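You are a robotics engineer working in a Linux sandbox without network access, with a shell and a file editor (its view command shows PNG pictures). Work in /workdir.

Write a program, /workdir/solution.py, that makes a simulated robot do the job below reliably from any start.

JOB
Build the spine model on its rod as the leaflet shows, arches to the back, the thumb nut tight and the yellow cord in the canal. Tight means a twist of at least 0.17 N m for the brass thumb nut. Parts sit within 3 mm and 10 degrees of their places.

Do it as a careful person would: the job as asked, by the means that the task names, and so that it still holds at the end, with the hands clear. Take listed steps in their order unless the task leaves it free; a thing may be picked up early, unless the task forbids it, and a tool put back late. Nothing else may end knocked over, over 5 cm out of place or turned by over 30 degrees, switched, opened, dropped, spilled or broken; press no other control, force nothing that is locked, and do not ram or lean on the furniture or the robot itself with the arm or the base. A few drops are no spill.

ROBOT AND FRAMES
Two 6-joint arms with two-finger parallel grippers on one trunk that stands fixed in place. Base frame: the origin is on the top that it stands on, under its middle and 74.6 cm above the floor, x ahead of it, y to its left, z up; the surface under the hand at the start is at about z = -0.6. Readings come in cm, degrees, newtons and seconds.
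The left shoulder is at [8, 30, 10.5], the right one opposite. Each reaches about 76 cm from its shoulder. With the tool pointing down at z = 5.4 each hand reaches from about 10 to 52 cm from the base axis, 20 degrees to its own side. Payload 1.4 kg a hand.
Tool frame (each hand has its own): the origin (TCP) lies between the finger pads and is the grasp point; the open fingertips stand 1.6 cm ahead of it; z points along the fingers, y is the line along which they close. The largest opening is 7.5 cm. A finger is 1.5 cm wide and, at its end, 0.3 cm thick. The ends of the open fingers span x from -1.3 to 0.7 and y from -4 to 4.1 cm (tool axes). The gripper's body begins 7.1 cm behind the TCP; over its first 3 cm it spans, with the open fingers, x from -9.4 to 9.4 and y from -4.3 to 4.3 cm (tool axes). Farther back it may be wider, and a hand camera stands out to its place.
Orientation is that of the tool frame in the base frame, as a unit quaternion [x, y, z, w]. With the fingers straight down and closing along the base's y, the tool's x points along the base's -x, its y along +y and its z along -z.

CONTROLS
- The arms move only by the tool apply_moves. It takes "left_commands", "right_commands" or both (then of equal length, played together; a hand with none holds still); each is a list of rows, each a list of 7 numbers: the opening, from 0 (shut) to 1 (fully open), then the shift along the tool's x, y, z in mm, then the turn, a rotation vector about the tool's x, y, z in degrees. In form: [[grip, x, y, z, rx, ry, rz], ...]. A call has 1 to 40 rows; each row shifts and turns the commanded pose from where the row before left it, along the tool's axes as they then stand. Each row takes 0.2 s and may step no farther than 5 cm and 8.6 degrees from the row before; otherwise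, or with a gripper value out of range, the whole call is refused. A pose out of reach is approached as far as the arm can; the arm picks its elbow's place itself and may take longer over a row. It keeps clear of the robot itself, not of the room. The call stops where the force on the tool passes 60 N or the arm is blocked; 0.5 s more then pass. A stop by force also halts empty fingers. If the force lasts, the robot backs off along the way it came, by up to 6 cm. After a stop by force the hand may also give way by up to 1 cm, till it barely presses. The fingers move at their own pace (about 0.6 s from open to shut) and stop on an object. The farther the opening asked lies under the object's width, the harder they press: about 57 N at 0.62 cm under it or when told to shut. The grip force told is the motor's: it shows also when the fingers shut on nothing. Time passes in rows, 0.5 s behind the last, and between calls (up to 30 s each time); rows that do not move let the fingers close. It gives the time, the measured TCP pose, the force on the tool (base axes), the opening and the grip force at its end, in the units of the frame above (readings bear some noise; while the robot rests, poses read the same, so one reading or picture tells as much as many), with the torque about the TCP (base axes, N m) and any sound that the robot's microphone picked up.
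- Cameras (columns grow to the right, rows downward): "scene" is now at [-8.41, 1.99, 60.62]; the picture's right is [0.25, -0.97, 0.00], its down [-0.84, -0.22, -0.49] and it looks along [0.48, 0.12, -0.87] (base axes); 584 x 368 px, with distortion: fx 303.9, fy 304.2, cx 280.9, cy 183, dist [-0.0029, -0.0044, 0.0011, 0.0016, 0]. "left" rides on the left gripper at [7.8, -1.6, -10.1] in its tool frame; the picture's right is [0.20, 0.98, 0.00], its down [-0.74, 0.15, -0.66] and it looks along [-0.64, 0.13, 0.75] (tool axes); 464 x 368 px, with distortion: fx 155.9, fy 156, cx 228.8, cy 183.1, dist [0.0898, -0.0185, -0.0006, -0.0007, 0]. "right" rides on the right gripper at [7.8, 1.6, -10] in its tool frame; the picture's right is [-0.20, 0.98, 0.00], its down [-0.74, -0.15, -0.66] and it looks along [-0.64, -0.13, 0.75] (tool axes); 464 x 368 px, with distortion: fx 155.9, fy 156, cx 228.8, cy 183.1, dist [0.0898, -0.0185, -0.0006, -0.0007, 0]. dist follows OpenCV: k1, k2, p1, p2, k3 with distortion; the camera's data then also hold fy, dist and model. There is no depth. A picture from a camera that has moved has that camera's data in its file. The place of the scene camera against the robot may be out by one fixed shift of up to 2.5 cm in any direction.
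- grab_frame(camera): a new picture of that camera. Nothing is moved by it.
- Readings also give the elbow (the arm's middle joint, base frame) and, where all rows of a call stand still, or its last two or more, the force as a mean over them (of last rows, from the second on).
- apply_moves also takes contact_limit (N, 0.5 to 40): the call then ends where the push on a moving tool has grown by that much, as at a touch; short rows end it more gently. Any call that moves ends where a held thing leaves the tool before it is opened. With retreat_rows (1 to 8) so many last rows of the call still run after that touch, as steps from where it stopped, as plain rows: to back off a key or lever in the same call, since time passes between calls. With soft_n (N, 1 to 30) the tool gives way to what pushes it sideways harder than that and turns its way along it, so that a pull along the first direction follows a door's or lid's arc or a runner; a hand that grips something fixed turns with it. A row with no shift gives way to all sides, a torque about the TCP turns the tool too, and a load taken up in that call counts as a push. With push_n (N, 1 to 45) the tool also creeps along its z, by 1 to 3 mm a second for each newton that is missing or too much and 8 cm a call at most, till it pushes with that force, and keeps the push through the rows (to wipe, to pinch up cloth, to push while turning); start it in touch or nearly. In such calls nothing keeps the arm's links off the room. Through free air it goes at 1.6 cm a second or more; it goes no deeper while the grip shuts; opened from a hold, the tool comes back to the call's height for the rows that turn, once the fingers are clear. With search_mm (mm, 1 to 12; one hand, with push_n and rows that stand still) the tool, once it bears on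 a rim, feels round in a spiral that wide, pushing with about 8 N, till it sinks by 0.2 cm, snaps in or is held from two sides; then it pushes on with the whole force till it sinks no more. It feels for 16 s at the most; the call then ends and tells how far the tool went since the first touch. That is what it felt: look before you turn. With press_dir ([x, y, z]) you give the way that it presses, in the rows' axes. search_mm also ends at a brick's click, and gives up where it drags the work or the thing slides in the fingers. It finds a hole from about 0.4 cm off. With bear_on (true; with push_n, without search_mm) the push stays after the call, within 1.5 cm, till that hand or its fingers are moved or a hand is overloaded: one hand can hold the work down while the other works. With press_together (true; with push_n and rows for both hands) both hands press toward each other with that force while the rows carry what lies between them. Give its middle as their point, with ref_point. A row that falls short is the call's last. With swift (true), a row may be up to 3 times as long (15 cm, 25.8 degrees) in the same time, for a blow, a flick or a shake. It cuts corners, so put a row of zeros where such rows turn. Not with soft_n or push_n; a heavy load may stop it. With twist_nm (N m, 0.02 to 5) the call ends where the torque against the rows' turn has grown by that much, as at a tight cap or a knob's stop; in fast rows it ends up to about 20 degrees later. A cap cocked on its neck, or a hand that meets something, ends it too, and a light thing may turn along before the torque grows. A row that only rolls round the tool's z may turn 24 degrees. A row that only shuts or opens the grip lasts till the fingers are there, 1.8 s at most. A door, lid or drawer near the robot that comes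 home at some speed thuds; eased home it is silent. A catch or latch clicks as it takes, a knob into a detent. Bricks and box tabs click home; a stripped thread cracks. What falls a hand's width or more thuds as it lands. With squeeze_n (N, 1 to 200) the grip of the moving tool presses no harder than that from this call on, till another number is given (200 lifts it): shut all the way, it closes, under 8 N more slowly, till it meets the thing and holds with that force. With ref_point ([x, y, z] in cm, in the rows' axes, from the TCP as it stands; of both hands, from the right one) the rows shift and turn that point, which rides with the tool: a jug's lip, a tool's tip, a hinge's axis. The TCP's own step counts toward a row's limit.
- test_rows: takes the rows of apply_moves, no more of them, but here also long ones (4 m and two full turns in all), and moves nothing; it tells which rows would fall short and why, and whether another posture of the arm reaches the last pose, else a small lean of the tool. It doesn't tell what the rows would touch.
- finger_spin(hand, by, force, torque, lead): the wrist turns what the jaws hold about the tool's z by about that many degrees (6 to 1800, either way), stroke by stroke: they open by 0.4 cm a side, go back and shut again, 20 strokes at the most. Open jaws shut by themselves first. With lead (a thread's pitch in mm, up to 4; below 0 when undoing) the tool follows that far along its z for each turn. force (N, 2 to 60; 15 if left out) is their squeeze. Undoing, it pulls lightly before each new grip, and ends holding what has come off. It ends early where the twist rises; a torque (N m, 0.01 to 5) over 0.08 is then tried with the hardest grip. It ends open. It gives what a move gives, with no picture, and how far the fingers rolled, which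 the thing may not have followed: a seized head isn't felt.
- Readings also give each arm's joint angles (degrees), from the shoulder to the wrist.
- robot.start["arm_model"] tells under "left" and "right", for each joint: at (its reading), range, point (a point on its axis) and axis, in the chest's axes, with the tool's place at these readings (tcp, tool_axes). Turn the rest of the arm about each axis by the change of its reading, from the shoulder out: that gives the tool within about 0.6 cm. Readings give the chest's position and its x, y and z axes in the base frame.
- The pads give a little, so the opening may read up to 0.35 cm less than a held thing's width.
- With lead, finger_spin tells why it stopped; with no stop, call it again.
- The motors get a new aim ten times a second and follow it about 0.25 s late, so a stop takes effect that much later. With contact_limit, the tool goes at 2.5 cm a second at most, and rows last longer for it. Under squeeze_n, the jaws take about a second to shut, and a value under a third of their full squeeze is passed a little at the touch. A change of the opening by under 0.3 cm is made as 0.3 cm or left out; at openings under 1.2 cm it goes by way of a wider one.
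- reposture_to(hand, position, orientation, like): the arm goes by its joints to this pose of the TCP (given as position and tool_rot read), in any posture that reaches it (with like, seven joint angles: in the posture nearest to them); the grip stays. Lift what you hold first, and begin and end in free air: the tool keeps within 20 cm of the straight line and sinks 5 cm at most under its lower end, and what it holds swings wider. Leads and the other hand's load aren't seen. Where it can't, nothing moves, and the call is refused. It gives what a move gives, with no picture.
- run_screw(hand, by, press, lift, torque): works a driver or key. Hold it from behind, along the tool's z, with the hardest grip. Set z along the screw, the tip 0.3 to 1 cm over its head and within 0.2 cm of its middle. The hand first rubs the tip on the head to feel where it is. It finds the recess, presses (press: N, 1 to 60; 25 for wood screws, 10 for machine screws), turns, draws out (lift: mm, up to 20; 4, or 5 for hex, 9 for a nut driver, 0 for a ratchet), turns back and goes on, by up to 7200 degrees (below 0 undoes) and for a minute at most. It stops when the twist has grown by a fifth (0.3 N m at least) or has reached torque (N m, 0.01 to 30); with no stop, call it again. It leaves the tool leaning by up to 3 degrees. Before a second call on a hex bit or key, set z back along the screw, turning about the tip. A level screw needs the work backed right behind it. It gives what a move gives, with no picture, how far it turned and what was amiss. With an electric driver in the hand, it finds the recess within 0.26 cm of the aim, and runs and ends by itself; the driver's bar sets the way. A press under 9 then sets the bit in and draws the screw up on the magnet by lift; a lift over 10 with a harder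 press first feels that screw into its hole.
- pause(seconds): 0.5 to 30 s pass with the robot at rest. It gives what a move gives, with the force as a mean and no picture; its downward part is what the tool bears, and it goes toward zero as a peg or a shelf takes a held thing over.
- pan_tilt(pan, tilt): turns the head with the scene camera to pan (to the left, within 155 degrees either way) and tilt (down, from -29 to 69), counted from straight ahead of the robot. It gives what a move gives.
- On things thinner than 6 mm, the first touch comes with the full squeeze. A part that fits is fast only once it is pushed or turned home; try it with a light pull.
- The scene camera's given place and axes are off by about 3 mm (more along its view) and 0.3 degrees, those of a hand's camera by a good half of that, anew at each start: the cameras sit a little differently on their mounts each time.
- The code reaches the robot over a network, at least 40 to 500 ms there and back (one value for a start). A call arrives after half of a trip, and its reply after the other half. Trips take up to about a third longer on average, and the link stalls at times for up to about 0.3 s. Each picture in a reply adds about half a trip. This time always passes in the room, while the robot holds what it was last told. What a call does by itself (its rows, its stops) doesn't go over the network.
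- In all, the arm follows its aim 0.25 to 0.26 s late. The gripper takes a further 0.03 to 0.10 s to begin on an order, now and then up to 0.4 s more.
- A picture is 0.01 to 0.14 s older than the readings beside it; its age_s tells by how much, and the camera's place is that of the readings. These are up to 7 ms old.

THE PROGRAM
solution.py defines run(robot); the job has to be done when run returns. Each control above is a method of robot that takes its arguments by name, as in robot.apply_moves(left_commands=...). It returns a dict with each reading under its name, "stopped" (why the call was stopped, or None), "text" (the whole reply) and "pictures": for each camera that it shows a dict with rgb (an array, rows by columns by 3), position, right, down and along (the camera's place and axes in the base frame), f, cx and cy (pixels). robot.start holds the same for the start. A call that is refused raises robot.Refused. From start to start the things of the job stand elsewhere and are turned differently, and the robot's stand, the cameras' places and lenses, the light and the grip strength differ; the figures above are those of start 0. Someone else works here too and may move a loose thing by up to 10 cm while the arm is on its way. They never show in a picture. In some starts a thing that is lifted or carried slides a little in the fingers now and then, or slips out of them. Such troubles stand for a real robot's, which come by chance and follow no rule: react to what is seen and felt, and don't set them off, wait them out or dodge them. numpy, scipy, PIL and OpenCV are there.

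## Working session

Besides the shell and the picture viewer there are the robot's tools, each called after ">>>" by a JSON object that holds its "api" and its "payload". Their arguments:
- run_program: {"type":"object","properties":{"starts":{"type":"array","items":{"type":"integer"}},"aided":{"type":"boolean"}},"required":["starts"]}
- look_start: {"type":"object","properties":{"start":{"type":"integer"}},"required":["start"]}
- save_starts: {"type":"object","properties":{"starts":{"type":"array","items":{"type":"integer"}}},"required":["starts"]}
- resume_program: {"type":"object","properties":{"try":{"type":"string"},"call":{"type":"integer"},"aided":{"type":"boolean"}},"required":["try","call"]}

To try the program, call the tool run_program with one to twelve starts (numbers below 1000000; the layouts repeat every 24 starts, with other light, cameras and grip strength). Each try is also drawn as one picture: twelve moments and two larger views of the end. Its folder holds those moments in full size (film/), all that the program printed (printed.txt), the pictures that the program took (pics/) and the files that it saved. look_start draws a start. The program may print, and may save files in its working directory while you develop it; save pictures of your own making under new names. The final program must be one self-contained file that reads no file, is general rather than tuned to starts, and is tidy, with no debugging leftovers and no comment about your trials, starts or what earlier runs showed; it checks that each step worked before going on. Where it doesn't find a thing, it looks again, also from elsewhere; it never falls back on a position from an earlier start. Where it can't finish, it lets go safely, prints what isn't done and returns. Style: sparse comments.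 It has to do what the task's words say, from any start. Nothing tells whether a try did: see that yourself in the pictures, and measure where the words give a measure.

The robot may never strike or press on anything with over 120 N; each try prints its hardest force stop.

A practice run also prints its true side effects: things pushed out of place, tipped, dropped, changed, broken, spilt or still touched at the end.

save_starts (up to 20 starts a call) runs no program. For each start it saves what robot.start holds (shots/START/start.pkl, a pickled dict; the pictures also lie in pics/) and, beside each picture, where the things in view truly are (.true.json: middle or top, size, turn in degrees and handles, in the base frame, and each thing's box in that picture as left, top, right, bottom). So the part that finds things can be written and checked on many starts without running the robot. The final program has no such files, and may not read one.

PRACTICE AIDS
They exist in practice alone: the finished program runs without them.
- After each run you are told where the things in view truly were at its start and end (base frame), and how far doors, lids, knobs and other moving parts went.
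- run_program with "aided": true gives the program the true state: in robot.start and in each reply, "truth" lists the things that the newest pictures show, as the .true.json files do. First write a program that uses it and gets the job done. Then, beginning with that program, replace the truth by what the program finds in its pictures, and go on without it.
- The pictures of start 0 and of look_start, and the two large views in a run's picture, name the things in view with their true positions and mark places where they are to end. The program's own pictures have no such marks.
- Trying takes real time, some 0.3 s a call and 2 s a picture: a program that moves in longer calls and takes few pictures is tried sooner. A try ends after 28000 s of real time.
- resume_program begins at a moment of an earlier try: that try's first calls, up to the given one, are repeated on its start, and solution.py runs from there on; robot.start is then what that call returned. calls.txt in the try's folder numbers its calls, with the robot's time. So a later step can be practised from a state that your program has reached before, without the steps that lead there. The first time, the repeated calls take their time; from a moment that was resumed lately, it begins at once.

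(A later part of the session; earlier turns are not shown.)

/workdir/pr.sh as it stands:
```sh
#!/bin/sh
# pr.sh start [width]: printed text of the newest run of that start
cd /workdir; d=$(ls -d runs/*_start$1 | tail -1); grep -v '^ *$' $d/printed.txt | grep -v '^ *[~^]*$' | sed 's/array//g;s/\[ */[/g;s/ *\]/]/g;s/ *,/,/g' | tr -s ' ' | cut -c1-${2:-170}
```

```bash
cd /workdir && cat src/f_vision.py src/g_world.py src/h_rig.py
```

```text
# brightness, red against green, yellow against blue
OPPONENT = np.array([[0.33, 0.34, 0.33], [1.0, -1.0, 0.0], [0.35, 0.35, -0.7]], np.float32).T


def fill(image, corners, value):
    hull = cv2.convexHull(np.rint(np.clip(corners, -3000, 3000) * 16).astype(np.int32))
    cv2.fillConvexPoly(image, hull, value, shift=4)


def open_pixels(view, blocks=(), balls=()):
    """Where the picture is hidden neither by the gripper nor by the given blocks and balls."""
    mask = np.ones(view.rgb.shape[:2], np.uint8)
    solids = [blob(ball[3], ball[:3]) for ball in balls]
    for x, y, yaw, a, b, radius, top in blocks:
        rim = oval(2, 2, 0) * (radius + 0.2 + 0.06 * b) + np.sign(oval(1, 1, 0)) * [a, b, 0]
        rim = rim @ turn(2, yaw).T + [x, y, 0]
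        solids.append(np.vstack([rim + z * UP for z in np.linspace(0, top, 6)]))
    for points in solids:
        ahead = unit(points - view.p) @ view.rot[:, 2] > 0.3
        if ahead.sum() > 2:
            fill(mask, view.project(points[ahead]), 0)
    return mask & gripper_free(view)


def overhead(view, mask, centre, half, cell):
    """The picture redrawn on the level plane through centre, with where it is valid."""
    steps = np.arange(-half, half + 1) * cell
    points = centre + vec(steps, steps[:, None], 0)
    pixels = view.project(points).astype(np.float32)
    blur = max(0.4 * cell * view.matrix[0, 0] / norm(centre - view.p), 0.3)
    image = cv2.remap(cv2.GaussianBlur(view.rgb, (0, 0), blur), pixels, None, cv2.INTER_LINEAR)
    valid = cv2.remap(mask, pixels, None, cv2.INTER_NEAREST) * ((points - view.p) @ view.rot[:, 2] > 1)
    return image.astype(np.float32), valid.astype(np.float32), points


def paint(shape, yaw, eye, half, cell, pixel):
    """How much of each cell of the plane of its top each paint of the shape covers, seen from eye."""
    size, count = 2 * half + 1, len(shape.colours)
    labels = np.zeros((3 * size, 3 * size), np.uint8)
    for points, label in shape.solids:
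        rays = points @ turn(2, yaw).T - eye
        flat = eye[:2] + rays[:, :2] * (shape.height - eye[2]) / np.minimum(rays[:, 2:], -1)
        fill(labels, 3 * (flat / cell + half) + 1, label)
    cover = np.array([cv2.resize((labels == k).astype(np.float32), (size, size), interpolation=cv2.INTER_AREA)
                      for k in range(count)])
    near = cv2.distanceTransform((cover[1:].sum(0) < 0.5).astype(np.uint8), cv2.DIST_L2, 3)
    cover = ndimage.gaussian_filter(cover, (0, *[max(0.6 * pixel / cell, 0.4)] * 2))
    return cover * (near <= rim_width(shape, cell) / cell)


def rim_width(shape, cell):
    return max(0.5 + 0.06 * shape.width, 3 * cell)


def summit(values):
    """Where a parabola through three values peaks, counted from the middle one."""
    if len(values) < 3:
        return 0.0
    return (values[2] - values[0]) / max(4 * values[1] - 2 * values[0] - 2 * values[2], 1e-9)


def match(view, mask, guess, radius, yaws, cell):
    """The best fit of a thing within radius of the guess, by correlation with its painted likeness."""
    shape, eye = guess.shape, view.p - guess.p
    pixel = norm(eye) / view.matrix[0, 0]
    rise = shape.points[:, 2] - shape.height
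    spread = norm(shape.points[:, :2]) * (eye[2] - shape.height) + abs(rise) * norm(eye[:2])
    half = int((min((spread / np.maximum(eye[2] - shape.points[:, 2], 1)).max(), 4 * shape.radius)
                + rim_width(shape, cell)) / cell) + 1
    reach = int(radius / cell) + 1
    image, valid, _ = overhead(view, mask, guess.p + shape.height * UP, half + reach, cell)
    if valid.sum() < 20:
        return Thing(guess.kind, guess.p, guess.yaw)
    colours = shape.colours if guess.colours is None else guess.colours
    covers = np.array([paint(shape, yaw, eye, half, cell, pixel) for yaw in yaws])
    support = covers.sum(1, keepdims=True)
    model = np.einsum("nkyx,kc->ncyx", covers, ((colours - colours[TABLE]) @ OPPONENT).astype(np.float32))
    seen = np.moveaxis((image - colours[TABLE]) @ OPPONENT, -1, 0)[None].astype(np.float32) * valid
    size = [fft.next_fast_len(len(valid), True)] * 2
    seen, seen2, there, model, model2, inside = (fft.rfft2(a, size) for a in (
        seen, (seen ** 2).sum(1, keepdims=True), valid[None, None], model, (model ** 2).sum(1, keepdims=True), support))

    def total(product):
        return fft.irfft2(product, size)[..., :2 * reach + 1, :2 * reach + 1]

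    count = np.maximum(total(there * inside.conj())[:, 0], 1)
    seen_sum, model_sum = total(seen * inside.conj()), total(there * model.conj())
    shared = total((seen * model.conj()).sum(1)) - (seen_sum * model_sum).sum(1) / count
    seen_power = total(seen2 * inside.conj())[:, 0] - (seen_sum ** 2).sum(1) / count + 40 * count
    model_power = total(there * model2.conj())[:, 0] - (model_sum ** 2).sum(1) / count + 20 * count
    shown = count / (support.sum((2, 3))[..., None] + 1)
    score = shared / np.sqrt(abs(seen_power * model_power)) * np.clip(shown * 2.5 - 0.25, 0, shown ** 0.25)
    k, row, col = np.unravel_index(score.argmax(), score.shape)
    shift = vec(col + summit(score[k, row, col - 1:col + 2]) - reach, row + summit(score[k, row - 1:row + 2, col]) - reach, 0)
    yaw = np.interp(k + summit(score[k - 1:k + 2].max((1, 2), initial=-1)), range(len(yaws)), yaws)
    window = np.s_[row:row + 2 * half + 1, col:col + 2 * half + 1]
    cover = (covers[k] * valid[window]).reshape(len(colours), -1)
    colours = np.linalg.solve(cover @ cover.T + 0.1 * np.eye(len(colours)),
                              cover @ image[window].reshape(-1, 3) + 0.1 * colours)
    return Thing(guess.kind, guess.p + shift * cell, yaw, score[k, row, col], colours)


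def contrast(thing):
    """1 where its upper faces stand out from the table as they should, less where they are faint."""
    seen, known = ((c[TOP:TIP:EXTRA - TOP] - c[TABLE]) @ OPPONENT for c in (thing.colours, thing.shape.colours))
    return np.clip(((seen * known).sum(1) + 100) / ((known * known).sum(1) + 200) * 2, 0, 1).min()


def locate(view, mask, guess, radius, swing=180):
    """Find a thing near the guess and up to swing degrees from its yaw, first roughly, then finely."""
    shape = guess.shape
    pixel = norm(view.p - guess.p) / view.matrix[0, 0]
    swing, step = min(swing, shape.period / 2), 15 if guess.kind == "disc" else 8
    rough = max(0.2, shape.radius / 25)
    first = found = match(view, mask, Thing(guess.kind, guess.p), radius,
                          guess.yaw + step * np.arange(-(swing // step), swing // step + 1), rough)
    if first.score > 0.3:
        for cell, step in ((max(rough / 2, 0.7 * pixel), step / 2.5), (max(rough / 3, 0.6 * pixel), step / 4)):
            found = match(view, mask, found, 1.5 * rough, found.yaw + step * np.arange(-1, 2)[::1 if shape.period else 3], cell)
        found.score = (first.score + found.score) / 2 * contrast(found)
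    return found


def rod_place(views, guess, yaw, low=12.0):
    """The place near the guess where both edges of the upright bar show most sharply in all views."""
    steps, heights = np.arange(-0.9, 0.91, 0.02), np.arange(low, BAR_TOP - 0.8, 0.15)
    shifts = vec(steps, steps[:, None], 0)
    across = np.arange(-2.2, 2.21, 0.02)
    votes = 0
    for view in views:
        side = heading(bearing(guess - view.p) + 90)
        pixels = view.project(guess + across[:, None] * side + heights[:, None, None] * UP).astype(np.float32)
        strip = cv2.remap(view.rgb.astype(np.float32), pixels, None, cv2.INTER_CUBIC)
        rows = cv2.remap(gripper_free(view), pixels, None, cv2.INTER_NEAREST)[:, 40:-40].all(1)
        edges = np.sqrt(norm(ndimage.gaussian_filter1d(strip, 2, axis=1, order=1)))[rows].sum(0) / (rows.sum() + 10)
        half = abs(side @ turn(2, yaw)) @ [0.275, 0.425, 0]
        votes = votes + np.sqrt(np.interp(shifts @ side - half, across, edges) * np.interp(shifts @ side + half, across, edges))
    return guess + shifts.reshape(-1, 3)[cv2.GaussianBlur(votes, (0, 0), 1.5).argmax()]


STOCK = {"stand": 1, "leaflet": 1, "holder": 1, "vertebra": 6, "cord": 1, "disc": 6, "nut": 1, "collar": 1}
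FIXTURES = ("stand", "leaflet", "holder")
TABLE_SIZE = np.array([80, 120])


def family(kind):
    return "vertebra" if kind in TIPS else kind


def table_pose(view):
    """The middle and the yaw of the rectangle that covers most of the green top."""
    image, valid, points = overhead(view, gripper_free(view), vec(35, 0, 0), 100, 1.0)
    green, points = np.log(image[valid > 0] + 10) @ [-0.6, 1, -0.4], points[valid > 0]
    level = 0.4 * np.median(green[norm(points - [25, 0, 0]) < 20]) + 0.6 * np.percentile(green, 30)
    fits = []
    for yaw in np.arange(-45, 45, 1.5):
        cells = np.histogram2d(*(points[green > level] @ turn(2, yaw)).T[:2], np.arange(-120.5, 121))[0]
        covered = cv2.GaussianBlur(cv2.blur(cells, (TABLE_SIZE[::-1] + 1).tolist()), (0, 0), 2)
        fits.append((covered.max(), yaw, np.unravel_index(covered.argmax(), covered.shape)))
    _, yaw, (x, y) = max(fits)
    return turn(2, yaw) @ vec(x - 120, y - 120, 0), yaw


def shows(view, mask, thing):
    eye = view.p - thing.p
    if unit(eye)[2] < 0.45 or norm(eye) / view.matrix[0, 0] > 0.3 + 0.01 * thing.shape.radius:
        return False
    pixels = view.project(thing.shape.points @ turn(2, thing.yaw).T + thing.p)[None].astype(np.float32)
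    return cv2.remap(mask, pixels, None, cv2.INTER_NEAREST).mean() > (0.7 if thing.kind in FIXTURES else 0.92)


def hue(colour):
    tint = np.log(np.maximum(colour, 0) + 25)
    return unit(tint - tint.mean(-1, keepdims=True) + 1e-6)


class World:
    """What is known to lie on the table."""

    def __init__(self, view):
        self.middle, self.yaw = table_pose(view)
        self.things, self.refuted = [], []

    def all(self, kind):
        return [t for t in self.things if kind in (t.kind, family(t.kind))]

    def parts(self):
        return [t for t in self.things if t.kind not in FIXTURES and t.p[2] < SACRUM_TOP / 2]

    def missing(self):
        return [kind for kind, count in STOCK.items() if len(self.all(kind)) < count]

    def inset(self, points):
        """How far inside the table's edge the points lie."""
        return (TABLE_SIZE / 2 - abs((points - self.middle) @ turn(2, self.yaw))[..., :2]).min(-1)

    def blocks(self, *skip):
        return [b for t in self.things if t not in skip for b in t.blocks()]

    def obstacles(self, *skip):
        left = heading(self.yaw + 90)
        return self.blocks(*skip) + [block(self.middle - 112 * left, 99, self.yaw, (99, 50)),
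                                     block(self.middle + 120 * left, 15, self.yaw, (99, 50))]

    def mask(self, view, *skip):
        return open_pixels(view, self.blocks(*skip) + view.robot[0], view.robot[1])

    def seeds(self, view, mask, kind):
        """The places on the table that stand out most in the thing's own colour."""
        shape, cell = SHAPES[kind], 0.5
        image, valid, points = overhead(view, mask, self.middle + shape.height * UP, 150, cell)
        rays = view.p - points
        valid = (valid > 0) & (self.inset(points) > 1) & (unit(rays)[..., 2] > 0.35) & (norm(rays) < 0.45 * view.matrix[0, 0])
        if not valid.any():
            return []
        table = np.median(image[valid], 0)
        image[~valid] = table
        ground = table if kind in FIXTURES else cv2.medianBlur(image.astype(np.uint8), 31)
        likeness = ((image - ground) @ OPPONENT) @ unit((shape.colours[TOP] - shape.colours[TABLE]) @ OPPONENT)
        likeness = cv2.GaussianBlur(likeness, (0, 0), min(0.25 * shape.width, 4) / cell + 0.5) * valid
        peaks = (likeness == ndimage.maximum_filter(likeness, int(shape.radius / cell) + 5)) & (likeness > 4)
        return points[peaks][np.argsort(-likeness[peaks])[:4 if kind in FIXTURES else 2 * STOCK[kind] + 6]] * [1, 1, 0]

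    def search(self, views):
        """Look for the missing things in these pictures, the large ones first."""
        for kind in self.missing():
            found = []
            radius = {"stand": 8, "leaflet": 20, "cord": 4}.get(kind, 0.6 * SHAPES[kind].width)
            swing = 32 if kind in ("stand", "leaflet") else 180
            for view in views:
                mask = self.mask(view)
                found += [locate(view, mask, Thing(kind, p, self.yaw), radius, swing) for p in self.seeds(view, mask, kind)]
            for thing in sorted(found, key=lambda t: -t.score):
                doubt = 0.2 * sum(family(t.kind) == kind and norm(t.p - thing.p) < 4 for t in self.refuted)
                apart = block_distance(thing.p, self.blocks() + views[0].robot[0]) > (3 if kind in FIXTURES else -0.4)
                alone = all(norm(t.p - thing.p) > 2.8 for t in self.all(kind))
                if kind in self.missing() and thing.score > 0.58 + doubt and apart and alone:
                    self.things.append(thing)
        self.name_vertebrae()

    def review(self, views, radius):
        """Place each thing by all the pictures that should show it; drop it where most of them don't."""
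        masks = [self.mask(view, *self.parts()) for view in views]
        sightings = []
        for thing in list(self.things):
            own = [self.mask(view, *self.things) for view in views] if thing.kind in FIXTURES else masks
            seen = [(v, locate(v, mask, thing, radius, 16)) for v, mask in zip(views, own) if shows(v, mask, thing)]
            good = [(v, t) for v, t in seen if t.score > 0.55]
            if len(good) < 0.4 * len(seen) and thing.kind not in FIXTURES:
                self.drop(thing)
            elif good:
                weights = [(t.score - 0.5) * (v.matrix[0, 0] * v.p[2] / norm(v.p - t.p) ** 2) ** 2 for v, t in good]
                for name in ("p", "yaw", "score", "colours"):
                    setattr(thing, name, np.average([getattr(t, name) for _, t in good], 0, weights))
                sightings.append(good)
        self.name_vertebrae()
        return sightings

    def drop(self, thing):
        self.things.remove(thing)
        self.refuted.append(thing)

    def name_vertebrae(self):
        bones = self.all("vertebra")
        if bones:
            tips = np.array([t.colours[TIP] * BONE / np.maximum(t.colours[EXTRA] + t.colours[TOP], 20) * 1.85 for t in bones])
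            for i, k in zip(*linear_sum_assignment(-hue(tips) @ hue(np.array(list(TIPS.values()))).T)):
                bones[i].kind = list(TIPS)[k]


PARK = np.array([0.0, -35, 90, 20, 90, 0])


class Rig:
    """Both arms and the cameras: moves through free air and keeps the world up to date."""

    def __init__(self, robot):
        self.robot, self.head = robot, Head()
        self.arms = [Arm(robot, side) for side in ("left", "right")]
        self.calibration = Calibration([arm.chain for arm in self.arms] + [self.head])
        self.world = self.held = None
        self.failed = []
        self.rng = np.random.default_rng(1)

    def balls(self, arm, q):
        body = Body(arm.chain, Arm.SPAN)
        return np.c_[body.centres(q), body.radii]

    def other(self, arm):
        return self.arms[arm is self.arms[0]]

    def gaps(self, arm, q, blocks, opening=Arm.SPAN):
        """Clearance at each posture, with the other arm parked."""
        gaps, possible = np.full(q.shape[:-1], -9.0), arm.chain.room(q) > 2
        if possible.any():
            gaps[possible] = Body(arm.chain, opening).clearance(q[possible], blocks, self.balls(self.other(arm), PARK))
        return gaps

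    def mistrust(self, arm, q):
        return sum(8.0 * (abs(q - bad).max(-1) < 14) for owner, bad in self.failed if owner is arm)

    def travel(self, arm, goal):
        other = self.other(arm)
        if goal is not PARK:
            self.park(other)
        load = self.held.balls() if self.held and self.held.grip.arm is arm else None
        body, others = Body(arm.chain, max(arm.opening, arm.grip * Arm.SPAN), load), self.balls(other, other.q)
        blocks = [b for b in self.world.obstacles() if b[-1] > 2.7]
        ends = np.array([arm.goal, goal])

        def gap(q):
            return np.minimum(body.clearance(q, blocks, others), body.height(q) - 2.0)

        def free(q):
            return gap(q) > np.minimum(margin, (at_ends + margin / 30 * abs(q[:, None] - ends).max(-1)).min(-1))

        at_ends = gap(ends) - 0.3
        for margin in (2.5, 1.0):
            corners = route(arm.chain, *ends, free)
            if corners:
                return arm.swing(corners)
        raise Trouble("no free way for the arm")

    def park(self, arm):
        if abs(arm.q - PARK).max() > 3:
            self.travel(arm, PARK)

    def fold(self, arm):
        """Draw the hand in over its own base and raise it, before anything is known of the table."""
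        arm.sync()
        yaw = bearing(arm.pose()[0] - arm.chain.base)
        near = arm.chain.base * [1, 1, 0] + 20 * heading(yaw)
        arm.swing([arm.chain.joints(near + z * UP, attitude(yaw, tilt)) for z, tilt in ((16, 0), (32, 55))] + [PARK])

    def masked(self, view, arms):
        balls = np.vstack([self.balls(arm, arm.q) for arm in arms])
        view.robot = frame_blocks(arms[0].chain, 12.0), balls * [1, 1, 1, 1.25]
        return view

    def scene(self, pan=None):
        if pan is not None:
            self.robot.pan_tilt(pan=pan, tilt=58)
        return self.masked(View(self.robot.grab_frame(camera="scene")["pictures"]["scene"], self.head), self.arms)

    def shot(self, arm, q):
        if not self.held:
            arm.grip = 1.0
        self.travel(arm, q)
        return self.masked(arm.view(), [self.other(arm)])

    def tour(self, arm, postures):
        views, left = [], list(postures)
        while left:
            try:
                views.append(self.shot(arm, left.pop(int(abs(left - arm.q).max(1).argmin()))))
            except Trouble as trouble:
                print(f"A view is left out: {trouble}")
        return views

    def lookouts(self, arm, low, high):
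        """Random free postures: bearing toward the other arm, reach, height, turn, tilt and lean."""
        way, reach, z, yaw, tilt, lean = self.rng.uniform(low, high, (500, 6)).T
        way = -arm.chain.mirror * way
        p = arm.chain.base * [1, 1, 0] + heading(way) * reach[:, None] + np.outer(z, UP)
        q = arm.chain.joints(p, attitude(way + yaw, tilt) @ turn(0, lean))
        return q[(self.gaps(arm, q, self.world.obstacles()) > 5) & (Body(arm.chain, Arm.SPAN).height(q) > 9)]

    def survey(self):
        for arm in self.arms:
            self.fold(arm)
        views = [self.scene(pan) for pan in (40, -40, 0)]
        self.world = World(views[-1])
        self.world.search(views)
        if not self.world.all("stand"):
            raise Trouble("the stand is not in sight")
        return views

    def dance(self, arm, count):
        """Pictures from postures that differ as much as they can."""
        q = self.lookouts(arm, (-20, 20, 11, -75, -10, -20), (65, 45, 26, 75, 50, 20))
        chosen = [q[0]]
        while len(chosen) < count:
            chosen.append(q[norm((q[:, None] - chosen) * [1, 1, 1, 1, 1, 0.5]).min(1).argmax()])
        return self.tour(arm, chosen)

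    def calibrate(self, views, radii):
        for view in views:
            self.calibration.add(view)
        error = self.calibration.solve()
        for radius in radii:
            self.calibration.mark(self.world.review(self.calibration.views, radius))
            error = self.calibration.solve()
        return error

    def hidden(self, eyes, points):
        """Whether something tall stands between the eyes and the points."""
        blocks = [b for b in self.world.blocks() + frame_blocks(self.arms[0].chain) if b[-1] > 2.7]
        return np.min([block_distance(points + t * (eyes - points), blocks) for t in np.linspace(0, 1, 12)], 0) < 1

    def eye(self, arm):
        return np.array([7.8, -1.6 * arm.chain.mirror, -10.05])

    def look(self, arm, thing, near):
        """A close picture of the thing, as steep as may be, from a posture like near."""
        grid = np.meshgrid(np.arange(0, 360, 15), (-15, 0, 15, 30, 45, 60), (14, 28), (17, 20, 25, 32))
        yaw, tilt, slant, distance = (a.ravel() for a in grid)
        rot = attitude(yaw, tilt)
        rays = apply(rot, turn(1, -slant) @ UP)
        eyes = thing.p + UP - rays * distance[:, None]
        q = arm.chain.joints(eyes - rot @ self.eye(arm), rot)
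        good = ((self.gaps(arm, q, self.world.obstacles()) > 1.8) & (Body(arm.chain, Arm.SPAN).height(q) > 3.6)
                & (rays[:, 2] < -0.4))
        cost = (distance / rays[:, 2] ** 2 + 0.2 * abs(q - near).max(1) + 40 * self.hidden(eyes, thing.p + UP)
                + 3 * self.mistrust(arm, q))
        if not good.any():
            raise Trouble(f"no view of the {thing.kind}")
        arm.sync()
        return self.shot(arm, q[good][cost[good].argmin()])

    def explore(self, kinds):
        """Look with the hands at the least seen parts of the table till these kinds are complete."""
        cells = vec(np.arange(-40, 41, 4), np.arange(-60, 61, 4)[:, None], 1).reshape(-1, 3)
        cells = cells @ turn(2, self.world.yaw).T + self.world.middle
        for arm in self.arms:
            self.park(arm)
        view, unseen = self.scene(), np.ones(len(cells))
        for _ in range(10):
            self.world.search([view])
            if not set(kinds) & set(self.world.missing()):
                return
            mask = cv2.erode(self.world.mask(view, *self.world.parts()), np.ones((13, 13)), borderValue=0)
            shown = cv2.remap(mask, view.project(cells)[None].astype(np.float32), None, cv2.INTER_NEAREST)[0]
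            unseen *= 1 - 0.92 * shown * (unit(view.p - cells)[:, 2] > 0.45)
            options = []
            for arm in self.arms:
                q = self.lookouts(arm, (-110, 15, 14, -90, -20, 0), (110, 52, 30, 90, 40, 0))[:80]
                p, rot = arm.chain.pose(q)
                eyes = (p + rot @ self.eye(arm))[:, None]
                rays = unit(cells - eyes)
                seen = (rays @ rot @ [-0.42, 0, 0.91] > 0.88) & (rays[..., 2] < -0.55) & ~self.hidden(eyes, cells)
                options += zip(seen @ unseen, itertools.repeat(arm), q)
            view = self.shot(*max(options, key=lambda option: option[0])[1:])
        self.world.search([view])
```

```bash
cd /workdir && cat src/i_plan.py src/j_job.py
```

```text
RISE = 4.5
KNOB = (-1.55, 0, 1.4)
YAWS = np.arange(0.0, 360, 15)


class Grip:
    """A way to hold a kind of part: across its body, or by a thin handle at a point of its own frame."""

    def __init__(self, arm, kind, twist, tilt, lean=0, handle=None, floor=0.0):
        self.arm, self.kind, self.twist, self.tilt = arm, kind, twist, tilt
        self.rot = attitude(twist, tilt) @ turn(0, lean)
        self.cost = abs(tilt) / 40 + abs(lean) / 10 + abs(wrap(twist, 90)) / 15 + 2 * bool(handle)
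        forward = np.clip(tilt / 45, -1, 1)
        if handle or kind == "cord":
            self.least = self.width = 1.3 if kind == "cord" else 0.85
            self.place, lift = (handle or KNOB) - self.rot @ vec(0.3 * max(forward, 0), 0, 0.8), 0.25
        else:
            body = SHAPES[kind].solids[0][0]
            self.least, self.width = np.ptp(body[:, 0]), np.ptp(body @ heading(twist + 90))
            self.place = -self.rot @ vec(0.7 * forward, 0, 1.5)
            lift = np.interp(tilt, (30, 55), (0.6, 1.25)) if kind in TIPS and not lean else 0.3 if kind == "nut" else 0.17
        self.opening = self.width + 1.3
        tips = self.place[2] + 1.6 * self.rot[2, 2] - abs(self.rot[2]) @ [0.7, self.opening / 2 + 0.3, 0]
        self.place[2] += max(floor + lift - tips, 0)

    def pose(self, p, yaw):
        return p + turn(2, yaw) @ self.place, turn(2, yaw) @ self.rot

    def joints(self, p, yaw):
        return self.arm.chain.joints(*self.pose(p, yaw))


def plain_ways(kind):
    twists = {360: (0, 180), 180: (0, 90), 0: (0,)}[SHAPES[kind].period]
    return list(itertools.product(twists, (-20, 0, 25, 50)))


def odd_ways(kind):
    tilts = (-35, -20, 0, 12, 25, 38, 51)
    if kind == "cord":
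        return list(itertools.product((-25, 0, 25, 155, 180, 205), tilts, (-45, -30, -15, 0, 15, 30, 45)))
    if kind not in TIPS:
        return list(itertools.product(range(0, SHAPES[kind].period or 1, 15), tilts))
    twists, span = (-25, 0, 25, 155, 180, 205), VERTEBRAE[kind][3]
    ways = [*itertools.product(twists, tilts, (-14, 0, 14)), *itertools.product(twists, tilts, (-25, 0, 25), [(5.9, 0, 1.1)])]
    for side in (-1, 1):
        process = (2.9, side * max(span / 2 - 0.5, 2.9), 1.4)
        ways += itertools.product(side * np.array([-75, -100, -120]), tilts[2:], [0], [process])
    return ways


class Held:
    """A part in the fingers, with its origin and its axes in the tool frame."""

    def __init__(self, thing, grip):
        p, rot = grip.arm.pose()
        self.thing, self.grip = thing, grip
        self.offset, self.axes = rot.T @ (thing.p - p) * [1, 0, 1], rot.T @ turn(2, thing.yaw)

    def balls(self):
        points = self.thing.shape.points
        rim = points[np.unique((points @ blob(1, 0).T).argmax(0))]
        return np.c_[rim @ self.axes.T + self.offset, np.full(len(rim), 0.3)]

    def firm(self):
        return 0.85 * self.grip.least - 0.4 < self.grip.arm.opening < self.grip.width + 0.7


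class Handler(Rig):
    """Picks parts up and passes them over the table until the building arm can take them the right way."""

    builder = None

    def effort(self, thing, grip, p, yaw):
        """How awkward the grip is on the thing if it lies at p, turned by yaw; infinite where it won't do."""
        arm = grip.arm
        q = grip.joints(p, yaw)
        room = arm.chain.room(q)
        gaps = self.gaps(arm, q, self.world.obstacles(thing, *self.beneath(thing)), grip.opening)
        effort = (4 * np.maximum(1.2 - gaps, 0) + 0.3 * np.maximum(10 - room, 0) + ((q[..., 4] - 90) / 40) ** 2
                  + (q[..., 5] / 90) ** 2 + (norm(p - arm.chain.base) / 50) ** 4 + self.mistrust(arm, q))
        return np.where((gaps > 0.05) & (room > 2.5), effort, np.inf)

    def beneath(self, thing):
        """The parts that the cord rests on or against."""
        if thing.kind != "cord" or thing not in self.world.things:
            return []
        line = thing.p + np.outer(np.arange(-2, 7, 0.5), heading(thing.yaw))
        return [t for t in self.world.parts() if t is not thing and block_distance(line, t.blocks()).min() < 0.5]

    def final_grips(self, kind):
        ways = {"vertebra": [(0, 55)], "cord": [(180, -20), (180, -8)]}.get(family(kind), [(0, 50)])
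        return [Grip(self.builder, kind, *way) for way in ways]

    def free_spots(self, thing):
        """Places on the table, and for each of YAWS how crowded the thing would lie there."""
        blocks = self.world.blocks(thing) + frame_blocks(self.builder.chain)
        spots = vec(np.arange(10, 60, 3.5), np.arange(-49, 50, 3.5)[:, None], 0).reshape(-1, 3)
        spots = spots[(self.world.inset(spots) > 10) & (block_distance(spots, blocks) > 3.5)][:, None]
        points = thing.shape.points
        outline = points[(points @ heading(YAWS[::2]).T).argmax(0)] * [1, 1, 0]
        gaps = block_distance(spots[:, None] + outline @ turn(2, -YAWS), blocks).min(-1)
        return spots, np.where(gaps > 1.5, np.maximum(4.5 - gaps, 0) + norm(spots - thing.p) / 40, np.inf)

    def plan(self, thing, direct=True):
        """The next grip on the thing, the turn of it that looks alike, and where to set it down if it must be."""
        copies = 360 // (thing.shape.period or 15)
        alike = np.arange(copies) * 360 / copies
        finals = self.final_grips(thing.kind)
        efforts = np.array([self.effort(thing, grip, thing.p, thing.yaw + alike) for grip in finals])
        if direct and efforts.min() < 7 and not self.beneath(thing):
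            k, i = np.unravel_index(efforts.argmin(), efforts.shape)
            return finals[k], alike[i], None
        spots, crowding = self.free_spots(thing)
        rest = np.min([self.effort(thing, grip, spots, YAWS) for grip in finals], 0)
        rest = np.where(rest < 6, 2 * rest, np.inf)
        keep = np.union1d(np.r_[(rest + crowding).argmin(0), (rest + crowding).min(1).argsort()[:36:3]],
                          np.arange(0, len(spots), len(spots) // 12 + 1))
        spots, crowding, rest = spots[keep], crowding[keep], rest[keep]
        plain = [Grip(arm, thing.kind, *way) for arm in self.arms for way in plain_ways(thing.kind)]
        reach = np.array([self.effort(thing, grip, spots, YAWS) + grip.cost for grip in plain])
        for _ in range(2):
            rest = np.minimum(rest, 14 + (reach + (reach + crowding + rest).min((1, 2), keepdims=True)).min(0))
            rest = np.tile(rest.reshape(len(spots), copies, -1).min(1), copies)
        best, floor = (np.inf, None), 0.75 * bool(self.beneath(thing))
        for ways in (plain_ways, odd_ways):
            grips = [Grip(arm, thing.kind, *way, floor=floor) for arm in self.arms for way in ways(thing.kind)]
            efforts = np.array([2 * self.effort(thing, grip, thing.p, thing.yaw + alike) + grip.cost for grip in grips])
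            for k in efforts.min(1).argsort()[:12]:
                total = efforts[k].min() + self.effort(thing, grips[k], spots, YAWS) + crowding + rest
                if total.min() < best[0]:
                    spot, yaw = np.unravel_index(total.argmin(), total.shape)
                    best = total.min(), (grips[k], alike[efforts[k].argmin()], (spots[spot, 0], YAWS[yaw]))
            if best[1] and efforts.min() < 11:
                break
        return best[1]

    def inspect(self, thing, grip, alike):
        """Take a close look at a part; tell whether the grip still suits it."""
        view = self.look(grip.arm, thing, grip.joints(thing.p, thing.yaw + alike))
        mask = self.world.mask(view, *self.world.parts())
        found = locate(view, mask, thing, 2.5, 25)
        if found.score < 0.7:
            found = locate(view, mask, thing, 4)
        if found.score < 0.55:
            self.world.drop(thing)
            self.world.search([view])
            return False
        same = norm(found.p - thing.p) < 1.2 and abs(found.yaw - thing.yaw) < 20
        thing.p, thing.yaw, thing.score, thing.colours = found.p, found.yaw, found.score, found.colours
        self.world.name_vertebrae()
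        return same and thing.kind == grip.kind and np.isfinite(self.effort(thing, grip, thing.p, np.array([thing.yaw + alike]))[0])

    def descend(self, arm, q):
        self.travel(arm, arm.chain.raised(q, [RISE])[0])
        arm.lower(q)

    def pick(self, thing, grip):
        arm = grip.arm
        arm.grip = min(grip.opening / Arm.SPAN, 1)
        self.descend(arm, grip.joints(thing.p, thing.yaw))
        arm.jaws(0, squeeze_n=25 if thing.kind == "cord" else 45)
        held = Held(thing, grip)
        if not held.firm():
            raise Trouble(f"the fingers missed the {thing.kind}")
        self.held = held
        self.world.things.remove(thing)
        arm.rise(RISE + 0.3)

    def put(self, p, yaw):
        held, arm = self.held, self.held.grip.arm
        rot = held.grip.pose(p, yaw)[1]
        self.descend(arm, arm.chain.joints(p - rot @ held.offset + 0.05 * UP, rot))
        self.release(arm.carried(held.offset) * [1, 1, 0], yaw)
        arm.rise(RISE)

    def release(self, p, yaw, play=1.3):
        held, arm = self.held, self.held.grip.arm
        if arm.opening < held.grip.width / 2:
            raise Trouble(f"the {held.thing.kind} slipped out")
        held.thing.p, held.thing.yaw = p, yaw
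        self.world.things.append(held.thing)
        self.held = None
        arm.jaws(arm.opening + play)

    def put_aside(self):
        thing, grip = self.held.thing, self.held.grip
        spots, crowding = self.free_spots(thing)
        efforts = self.effort(thing, grip, spots, YAWS) + crowding
        spot, yaw = np.unravel_index(efforts.argmin(), efforts.shape)
        self.put(*((spots[spot, 0], YAWS[yaw]) if np.isfinite(efforts.min()) else (thing.p, thing.yaw)))

    def next_move(self, kind):
        """The part to handle next on the way to holding one of this kind, and the plan for it."""
        parts, stand = self.world.parts(), self.world.all("stand")[0]
        wanted = sorted((t for t in parts if t.kind == kind), key=lambda t: norm(t.p - stand.p - 10 * heading(stand.yaw)))
        choices = [(t, False) for t in parts if self.beneath(t)] + [(t, True) for t in wanted]
        for thing in wanted:
            choices += [(t, False) for t in sorted(parts, key=lambda t: norm(t.p - thing.p))[1:] if norm(t.p - thing.p) < 16]
        for thing, direct in choices:
            plan = self.plan(thing, direct)
            if plan:
                return thing, *plan
        raise Trouble(f"no way to take the {kind}" if wanted else f"the {kind} is not in sight")

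    def fetch(self, kind):
        for _ in range(10):
            unsure = kind in TIPS and "vertebra" in self.world.missing()
            if unsure or not any(t.kind == kind for t in self.world.parts()):
                self.explore([family(kind)])
            thing, grip, alike, spot = self.next_move(kind)
            if self.inspect(thing, grip, alike):
                thing.yaw += alike
                self.pick(thing, grip)
                if spot is None:
                    return
                self.put(*spot)
        raise Trouble(f"the {kind} does not come to hand")


ORDER = [kind for colour in TIPS for kind in ("disc", colour)] + ["collar", "nut"]
THREAD_TOP = 26.3
PROBES = [(0, 0), (1, 0), (-1, 0), (0, 1), (0, -1), (2, 0), (-2, 0), (1, 1), (-1, -1), (1, -1), (-1, 1)]


class Builder(Handler):
    """Builds the spine."""

    top = SACRUM_TOP

    @property
    def stand(self):
        return self.world.all("stand")[0]

    def stack(self):
        return [self.stand] + [t for t in self.world.things if t.p[2] >= SACRUM_TOP]

    def prepare(self):
        views = self.survey()
        self.builder = min(self.arms, key=lambda arm: norm(arm.chain.base - self.stand.p + 12 * heading(self.stand.yaw)))
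        views += self.dance(self.other(self.builder), 7) + self.dance(self.builder, 8)
        self.calibrate(views, (4.5, 3))
        self.world.search(views)
        self.find_rod(calibrate=True)
        if set(self.world.missing()) - set(FIXTURES):
            self.explore(set(STOCK) - set(FIXTURES))

    def find_rod(self, calibrate=False):
        arm, stand = self.builder, self.stand
        side = bearing(stand.p - arm.chain.base) - 35 * arm.chain.mirror
        yaw, tilt, back, z = np.array([(stand.yaw, 25, 10, 15), (stand.yaw, 52, 7, 19), (stand.yaw, 52, 7, 29),
                                       (side, 45, 8, 28), (side, 30, 10, 17)]).T
        q = arm.chain.joints(stand.p - heading(yaw) * back[:, None] + np.outer(z, UP), attitude(yaw, tilt))
        views = self.tour(arm, q[self.gaps(arm, q, self.world.obstacles()) > 1.5])
        if calibrate:
            self.calibrate(views, (1.5,))
            self.world.review(self.calibration.views, 1.0)
        if len(views) > 1 and self.top < 20:
            stand.p = rod_place(views, stand.p, stand.yaw, max(self.top + 1, 14))

    def upright(self, z):
        """The tool's axes with the held part at height z; low down, the gripper leans clear of the rod."""
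        return attitude(self.stand.yaw, np.interp(z, (15, 21), (55, self.held.grip.tilt)))

    def thread(self):
        """Feel for the pin with the held part's hole."""
        arm, held = self.builder, self.held
        small = held.thing.kind in ("collar", "nut")
        rot = self.upright(ROD_TOP)
        self.travel(arm, arm.chain.joints(self.stand.p + (ROD_TOP + 2.5) * UP - rot @ held.offset, rot))
        short = 0.05 * unit((self.stand.p - arm.chain.base) * [1, 1, 0])
        for probe in PROBES[:11 if small else 7]:
            point = self.stand.p - short + turn(2, self.stand.yaw) @ vec(*probe, 0) * (0.18 if small else 0.35)
            arm.hover(point + (ROD_TOP + 0.4) * UP, rot, held.offset, 0.06 if small else 0.1)
            start = arm.carried(held.offset)[2]
            arm.shift((ROD_TOP - 0.9 - start) * UP, step=0.3)
            if arm.carried(held.offset)[2] < ROD_TOP - 0.55:
                return
            arm.shift(1.3 * UP)
        raise Trouble(f"the {held.thing.kind} does not find the rod")

    def slide(self, seat):
        """Guide the held part down the rod in stages; give the height at which it came to rest."""
        arm, offset = self.builder, self.held.offset
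        p, rot = arm.target()
        point = p + rot @ offset
        z = arm.carried(offset)[2]
        lag = point[2] - z
        while z > seat:
            z = max(seat, z - (3 if z > BAR_TOP else 6))
            rot = self.upright(z)
            arm.line(vec(*point[:2], z + lag) - rot @ offset, rot, step=0.9)
            if arm.carried(offset)[2] > z + 0.9:
                raise Trouble(f"the {self.held.thing.kind} sticks on the rod")
        return arm.carried(offset)[2]

    def mount(self, kind):
        self.fetch(kind)
        self.thread()
        self.slide(THREAD_TOP - 0.3 if kind == "nut" else self.top - 0.15)
        self.release(self.stand.p + self.top * UP, self.stand.yaw)
        self.top += SHAPES[kind].height
        self.builder.shift(UP - 5 * heading(self.stand.yaw))

    def tighten(self):
        """Turn the nut clockwise, stroke by stroke, until it resists."""
        arm, grip = self.builder, Grip(self.builder, "nut", 0, 52, 0.15)
        nut = self.world.all("nut")[0]
        yaw = bearing(nut.p - arm.chain.base)
        path = grip.joints(nut.p, yaw + np.arange(48, -49, -6))
        path = path[(arm.chain.room(path) > 4) & (self.gaps(arm, path, self.world.obstacles(*self.stack())) > 0.3)]
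        arm.grip = grip.opening / Arm.SPAN
        self.travel(arm, grip.joints(nut.p + UP - 4 * heading(yaw), yaw))
        arm.line(*grip.pose(nut.p, yaw))
        for _ in range(30):
            arm.follow(path[abs(path - arm.q).max(1).argmin()::-1])
            arm.jaws(0, squeeze_n=40)
            try:
                arm.follow(path[1:], twist_nm=0.25)
            except Trouble as trouble:
                if "torque" not in str(trouble):
                    raise
                break
            arm.jaws(grip.opening)
            arm.sync()
        else:
            raise Trouble("the nut does not get tight")
        arm.jaws(grip.opening)
        arm.line(*grip.pose(nut.p + UP - 4 * heading(yaw), yaw))

    def lay_cord(self):
        self.fetch("cord")
        arm, held = self.builder, self.held
        seat = self.world.all("collar")[0].p + CANAL * heading(self.stand.yaw)
        flange, along = held.offset + held.axes @ (1.2 * UP), held.axes @ turn(1, CORD_SLOPE)[:, 0]
        yaw = (self.stand.yaw + bearing(seat - arm.chain.base)) / 2
        rot = attitude(yaw, np.degrees(np.arctan2(along[0], along[2])))
        self.travel(arm, arm.chain.joints(seat + 10 * UP - rot @ flange, rot))
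        arm.hover(seat + 8 * UP, rot, flange, 0.12)
        for z in (5.5, 3.0):
            arm.shift((seat[2] + z - arm.carried(flange)[2]) * UP, step=0.6)
            if arm.carried(flange)[2] > seat[2] + z + 0.9:
                raise Trouble("the cord sticks in the canal")
        arm.hover(seat + 1.4 * UP, rot, flange, 0.08)
        self.release(seat, self.stand.yaw, 0.8)
        arm.shift(3 * UP - 2 * heading(yaw), step=0.8)

    def recover(self):
        """Get the hands clear after a step went wrong, and set down what they still hold."""
        for arm in self.arms:
            if abs(arm.q - PARK).max() < 3:
                continue
            self.failed.append((arm, arm.q))
            arm.sync()
            if self.held and arm.opening < self.held.grip.width / 2:
                self.held = None
            p, rot = arm.pose()
            at_rod = norm((p - self.stand.p)[:2]) < 4.5
            if not self.held:
                arm.jaws(arm.opening + 1.2)
            if at_rod and self.held:
                arm.shift(max(ROD_TOP + 1.5 - (self.held.balls()[:, :3] @ rot[2]).min() - p[2], 0) * UP, step=0.9)
            elif at_rod:
                arm.shift(UP - 5 * unit(rot[:, 2] * [1, 1, 0]))
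            elif p[2] < 6:
                arm.shift((7 - p[2]) * UP)
        if self.held:
            self.put_aside()

    def attempt(self, step, *arguments):
        for left in range(5, -1, -1):
            try:
                if left < 5:
                    self.recover()
                return step(*arguments)
            except Trouble as trouble:
                if not left:
                    raise
                print(f"Trying again: {trouble}")


def run(robot):
    job = Builder(robot)
    job.prepare()
    for kind in ORDER:
        job.attempt(job.mount, kind)
    job.attempt(job.tighten)
    job.attempt(job.lay_cord)
    job.park(job.builder)
```

```bash
cd /workdir && ./pr.sh 35 200 | sed -n 1,200p | cut -c1-190 | head -150; ls runs/020_start35 | head -30
```

```text
16 survey sta(35,-9)0.91 lea(60,18)0.96 hol(47,-48)0.74 gre(39,9)0.86 yel(24,28)0.85 blu(38,37)0.84 ora(14,16)0.84 red(40,22)0.83 pur(15,2)0.80 cor(53,-30)0.78 dis(22,-10)0.97 dis(21,-24)0.9
71 cal 0.13 339 49
89 cal 0.13 680 67
89 prepared right [34.41 -8.78 0.] 2.01 sta(34,-9)0.86 lea(59,18)0.99 hol(45,-48)0.74 gre(38,9)0.82 yel(23,27)0.85 blu(37,36)0.78 ora(13,15)0.88 red(38,21)0.82 pur(15,2)0.88 cor(51,-30)0.72 
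89 == mount disc call 51
101 look 23 disc True [48.56 -12.56] [-0.06 -0.05] -18.83 0.96 (([49.3, -12.6, -0.1]), 71.0, 0)
108 pick disc right 0 0 open 4.33 off [-0.07 0. -0.11]
115 put [27.5 -45.5] 315.0
119 look 24 disc True [44.58 -21.34] [0.13 -0.19] -15.38 0.96 (([45.1, -21.2, -0.1]), 75.0, 0)
125 pick disc right 0 0 open 4.33 off [-0.13 0. -0.12]
131 put [45. -24.5] 15.0
136 look 25 disc True [44.88 -24.4] [-0.16 0.02] 15.48 0.95 (([45.5, -24.5, -0.1]), 105.0, 0)
145 pick disc right 0 50 open 4.33 off [-0.1 0. -0.01]
150 hover 1 at [0.04 -0.04 27.6] err [-0.08 0.01 0.1] bias [-0.07 0.01 0.08]
151 in [0.02 -0.1 26.38]
158 seat [0.03 0.13 5.72] 5.6 [-2.1, -0.8, 2.3]
161 == mount red call 94
170 look 26 red True [38.1 21.12] [-0.09 -0.19] 6.11 0.84 (([41.5, 21.5, 0.8]), -84.0, 0)
177 pick red left 0 0 open 5.03 off [-0.06 -0. -0.13]
183 put [24. 7.] 60.0
195 look 27 red True [23.77 7.36] [-0.1 0.3] 60.25 0.86 (([25.8, 9.5, 0.8]), -30.0, 0)
205 pick red right 0 55 open 5.03 off [-0.13 0. -0.05]
211 hover 2 at [-0.07 0.01 27.68] err [0.03 -0.04 0.02] bias [0.11 -0.12 0.27]
213 in [0.01 0.02 26.42]
220 seat [0.01 0.04 6.67] 6.4 [0.8, -0.4, 1.3]
222 == mount disc call 127
228 look 28 disc True [36.61 -29.82] [0.15 0.] -95.48 0.96 (([37.2, -29.9, -0.1]), -5.0, 0)
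236 pick disc right 0 50 open 4.33 off [-0.08 -0. -0.07]
243 hover 1 at [0. -0.07 27.81] err [-0.04 0.04 -0.11] bias [0.07 -0.08 0.18]
244 in [0.06 -0.06 26.48]
251 seat [0.11 0.07 9.04] 9.0 [0.3, 0.0, 2.4]
253 == mount orange call 144
264 look 29 orange False [16.28 13.28] [3.49 -1.77] -140.68 0.84 (([15.3, 11.4, 0.8]), 130.0, 0)
271 look 30 orange False [18.51 11.88] [2.23 -1.4] -135.91 0.86 (([17.2, 10.2, 0.8]), 133.0, 0)
273 look 31 orange True [18.55 11.89] [0.04 0.01] -136.57 0.89 (([17.2, 10.2, 0.8]), 133.0, 0)
280 pick orange left 180 0 open 4.85 off [0.01 0. -0.02]
289 put [17. 10.5] 75.0
300 look 32 orange True [16.79 10.76] [-0.22 0.22] 74.87 0.83 (([18.3, 13.2, 0.8]), -15.0, 0)
309 pick orange right 0 55 open 4.85 off [-0.05 0. 0.]
315 hover 2 at [-0.05 -0. 27.61] err [0.01 -0.03 0.09] bias [0.23 -0.09 0.39]
317 in [-0.06 -0.07 26.46]
324 seat [0.03 0.01 9.93] 9.8 [-0.4, -0.4, 1.5]
326 == mount disc call 183
331 look 33 disc True [20.44 -10.07] [-0. -0.03] 60.3 0.95 (([21.2, -10., -0.1]), -29.0, 0)
337 pick disc right 0 0 open 4.33 off [0.04 0. 0.02]
347 put [34.5 -31.5] 0.0
351 look 34 disc True [34.56 -31.42] [0.11 -0.01] 0.4 0.96 (([35.1, -31.5, -0.1]), -90.0, 0)
360 pick disc right 0 50 open 4.33 off [0.07 0. -0.09]
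370 hover 5 at [-0.05 0.04 27.73] err [0.01 -0.07 -0.03] bias [-0.09 0.08 0.2]
371 in [-0.12 0.04 26.47]
376 seat [-0.08 0.12 12.35] 12.38 [-1.4, -1.9, -0.2]
379 == mount yellow call 216
388 look 35 yellow True [23.06 27.17] [-0.05 0.08] -35.31 0.83 (([26., 25.5, 0.8]), -125.0, 0)
394 pick yellow left 0 -20 open 4.62 off [-0.02 0. -0.05]
402 put [24. 7.] 60.0
414 look 36 yellow True [23.98 7.42] [-0.08 0.42] 60.63 0.81 (([26.1, 9.6, 0.8]), -29.0, 0)
424 pick yellow right 0 55 open 4.62 off [-0.15 -0. -0.06]
429 hover 2 at [-0.12 -0.01 27.64] err [0.08 -0.02 0.06] bias [0.08 0.07 0.44]
431 in [0.03 0.07 26.74]
436 seat [0.07 0.02 13.18] 13.18 [-0.3, 0.4, 1.2]
438 == mount disc call 248
443 look 37 disc True [20.34 -23.53] [-0.02 0.06] 47.51 0.97 (([21., -23.5, -0.1]), -42.0, 0)
449 pick disc right 90 0 open 3.03 off [0.02 0. -0.03]
458 put [34.5 -28.] 0.0
465 look 38 disc True [34.32 -27.89] [-0.16 0.16] 0.26 0.93 (([35., -28., -0.1]), 90.0, 0)
474 pick disc right 0 50 open 4.33 off [-0.04 0. -0.09]
483 hover 5 at [0.03 -0.08 27.73] err [-0.07 0.05 -0.03] bias [-0.16 0.05 0.18]
485 in [-0.04 -0.16 26.43]
490 seat [-0.12 0.07 15.68] 15.68 [2.3, 1.9, 0.8]
492 == mount green call 281
498 look 39 green True [37.85 8.69] [-0.09 0.16] 27.18 0.81 (([41., 9.7, 0.7]), -63.0, 0)
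508 pick green right 0 55 open 4.44 off [0.07 0. -0.]
516 hover 3 at [-0.14 -0.02 27.64] err [0.1 -0.01 0.06] bias [0.14 -0.11 0.29]
519 hover 1 at [0.37 -0.09 27.76] err [-0.06 0.08 -0.06] bias [0.1 -0.05 0.24]
524 hover 2 at [-0.36 -0.07 27.65] err [-0.03 0.02 0.05] bias [0.04 0.07 0.27]
528 hover 1 at [-0.09 0.36 27.6] err [0.03 -0.04 0.1] bias [0.06 0.04 0.35]
533 hover 2 at [-0.06 -0.32 27.64] err [0.03 -0.06 0.06] bias [0.17 -0.11 0.35]
537 hover 1 at [0.72 -0.01 27.71] err [-0.06 -0. -0.01] bias [0.12 -0.11 0.34]
541 hover 1 at [-0.69 -0.1 27.81] err [-0.05 0.04 -0.11] bias [0.08 -0.08 0.25]
Trying again: the green does not find the rod
552 put [27.5 7.] 60.0
552 == mount green call 322
558 look 40 green True [27.54 6.92] [-0.06 -0.] 59.03 0.83 (([29.6, 9.1, 0.7]), -31.0, 0)
567 pick green right 0 55 open 4.44 off [-0.02 -0. -0.01]
576 hover 4 at [-0.09 -0.06 27.72] err [0.05 0.03 -0.02] bias [0.05 0.12 0.26]
577 in [0.04 0.05 26.59]
582 seat [0.02 0.09 16.32] 16.48 [1.6, 1.5, 1.1]
584 == mount disc call 341
590 look 41 disc True [15.11 -36.04] [-0.28 -0.02] 41.94 0.95 (([15.8, -36., -0.1]), 131.0, 0)
591 !! 345 None ["right hand out of reach, approached as far as the arm can: row 2 (row 2: the arm would meet the robot's body; short by 0.9 cm and 1.0 degrees)"]
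Trying again: the right arm stopped: fell short
593 == mount disc call 348
599 look 42 disc True [15.2 -35.92] [0.08 0.12] 41.5 0.94 (([15.8, -36., -0.1]), 131.0, 0)
605 pick disc right 90 -35 open 3.03 off [-0.18 0. 0.07]
614 put [34.5 -31.5] 345.0
621 look 43 disc True [34.5 -31.54] [-0.02 0.] 344.58 0.95 (([35.1, -31.6, -0.1]), -105.0, 0)
630 pick disc right 0 50 open 4.33 off [0.1 0. -0.02]
638 hover 3 at [-0.07 -0.01 27.73] err [0.03 -0.02 -0.03] bias [0.01 -0.1 0.13]
639 in [-0.11 -0.09 26.38]
642 seat [-0.08 0.06 18.79] 18.93 [1.5, 3.0, 2.6]
645 == mount blue call 378
654 look 44 blue True [36.6 36.59] [-0.12 0.16] -19.09 0.83 (([40., 35.5, 0.7]), -109.0, 0)
660 pick blue left 0 0 open 4.25 off [-0.01 -0. -0.11]
668 put [24. 7.] 60.0
679 look 45 blue True [23.94 7.38] [-0.12 0.34] 59.55 0.83 (([26.1, 9.6, 0.7]), -30.0, 0)
689 pick blue right 0 55 open 4.22 off [-0.03 0. -0.05]
696 hover 3 at [-0.09 0.02 27.62] err [0.05 -0.05 0.08] bias [0.22 -0.03 0.42]
698 in [-0.01 0.02 26.47]
701 seat [0.1 0.05 19.88] 19.73 [2.3, 2.6, 0.9]
703 == mount disc call 410
710 look 46 disc True [27.49 -45.37] [-0.04 0.08] 314.31 0.96 (([28., -45.4, -0.1]), 45.0, 0)
719 pick disc right 0 50 open 4.33 off [-0.08 -0. -0.02]
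728 hover 4 at [0.03 -0.06 27.67] err [-0.07 0.03 0.03] bias [-0.08 0.05 0.19]
729 in [-0.02 -0.06 26.38]
732 seat [-0.05 0.03 22.03] 22.13 [1.7, 2.4, 1.9]
734 == mount purple call 428
738 look 47 purple True [14.5 1.64] [-0.04 -0.] -8.01 0.84 (([18., 1.3, 0.6]), -98.0, 0)
744 pick purple right 0 0 open 4.03 off [0.03 0. -0.21]
752 put [13.5 0.] 75.0
757 look 48 purple True [13.61 0.07] [0.07 0.07] 75.27 0.78 (([15., 2.7, 0.6]), -15.0, 0)
766 pick purple right 0 55 open 4.03 off [-0.04 0. -0.08]
775 hover 4 at [-0.09 -0.07 27.73] err [0.05 0.04 -0.03] bias [0.16 -0.07 0.21]
777 in [-0.04 -0.08 26.35]
779 seat [0.09 -0.01 23.45] 22.93 [1.2, 1.7, 2.5]
781 == mount collar call 459
787 look 49 collar False [34.3 -39.82] [0. 0.] -11.1 0.85 (([35., -39.7, 0.]), -14.0, 0)
787 explore ['collar']
816 explored sta(34,-9)0.86 lea(59,18)0.99 hol(45,-48)0.74 cor(51,-30)0.72 nut(28,-24)0.88 dis(34,-9)0.95 red(34,-9)0.86 dis(34,-9)0.96 ora(34,-9)0.83 dis(34,-9)0.96 yel(34,-9)0.81 dis(34,-9
Trying again: no way to take the collar
818 == mount collar call 474
Trying again: no way to take the collar
821 == mount collar call 476
Trying again: no way to take the collar
824 == mount collar call 478
Trying again: no way to take the collar
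826 == mount collar call 480
Trying again: no way to take the collar
829 == mount collar call 482
Traceback (most recent call last):
 File "solution.py", line 1583, in run
 try:main(Spy(robot))
 File "solution.py", line 1581, in main
 def main(robot):_run(robot)
 File "solution.py", line 1528, in run
 job.attempt(job.mount, kind)
 File "solution.py", line 1517, in attempt
 return step(*arguments)
 File "solution.py", line 1563, in g
 r=f(s,*a,**k)
 File "solution.py", line 1440, in mount
D.pkl
S127.pkl
S144.pkl
S183.pkl
S216.pkl
S248.pkl
S281.pkl
S322.pkl
S341.pkl
S348.pkl
S378.pkl
S410.pkl
S428.pkl
S459.pkl
S474.pkl
S476.pkl
S478.pkl
S480.pkl
S482.pkl
S51.pkl
S94.pkl
calls.txt
film
film.png
pics
printed.txt
solution.py
```

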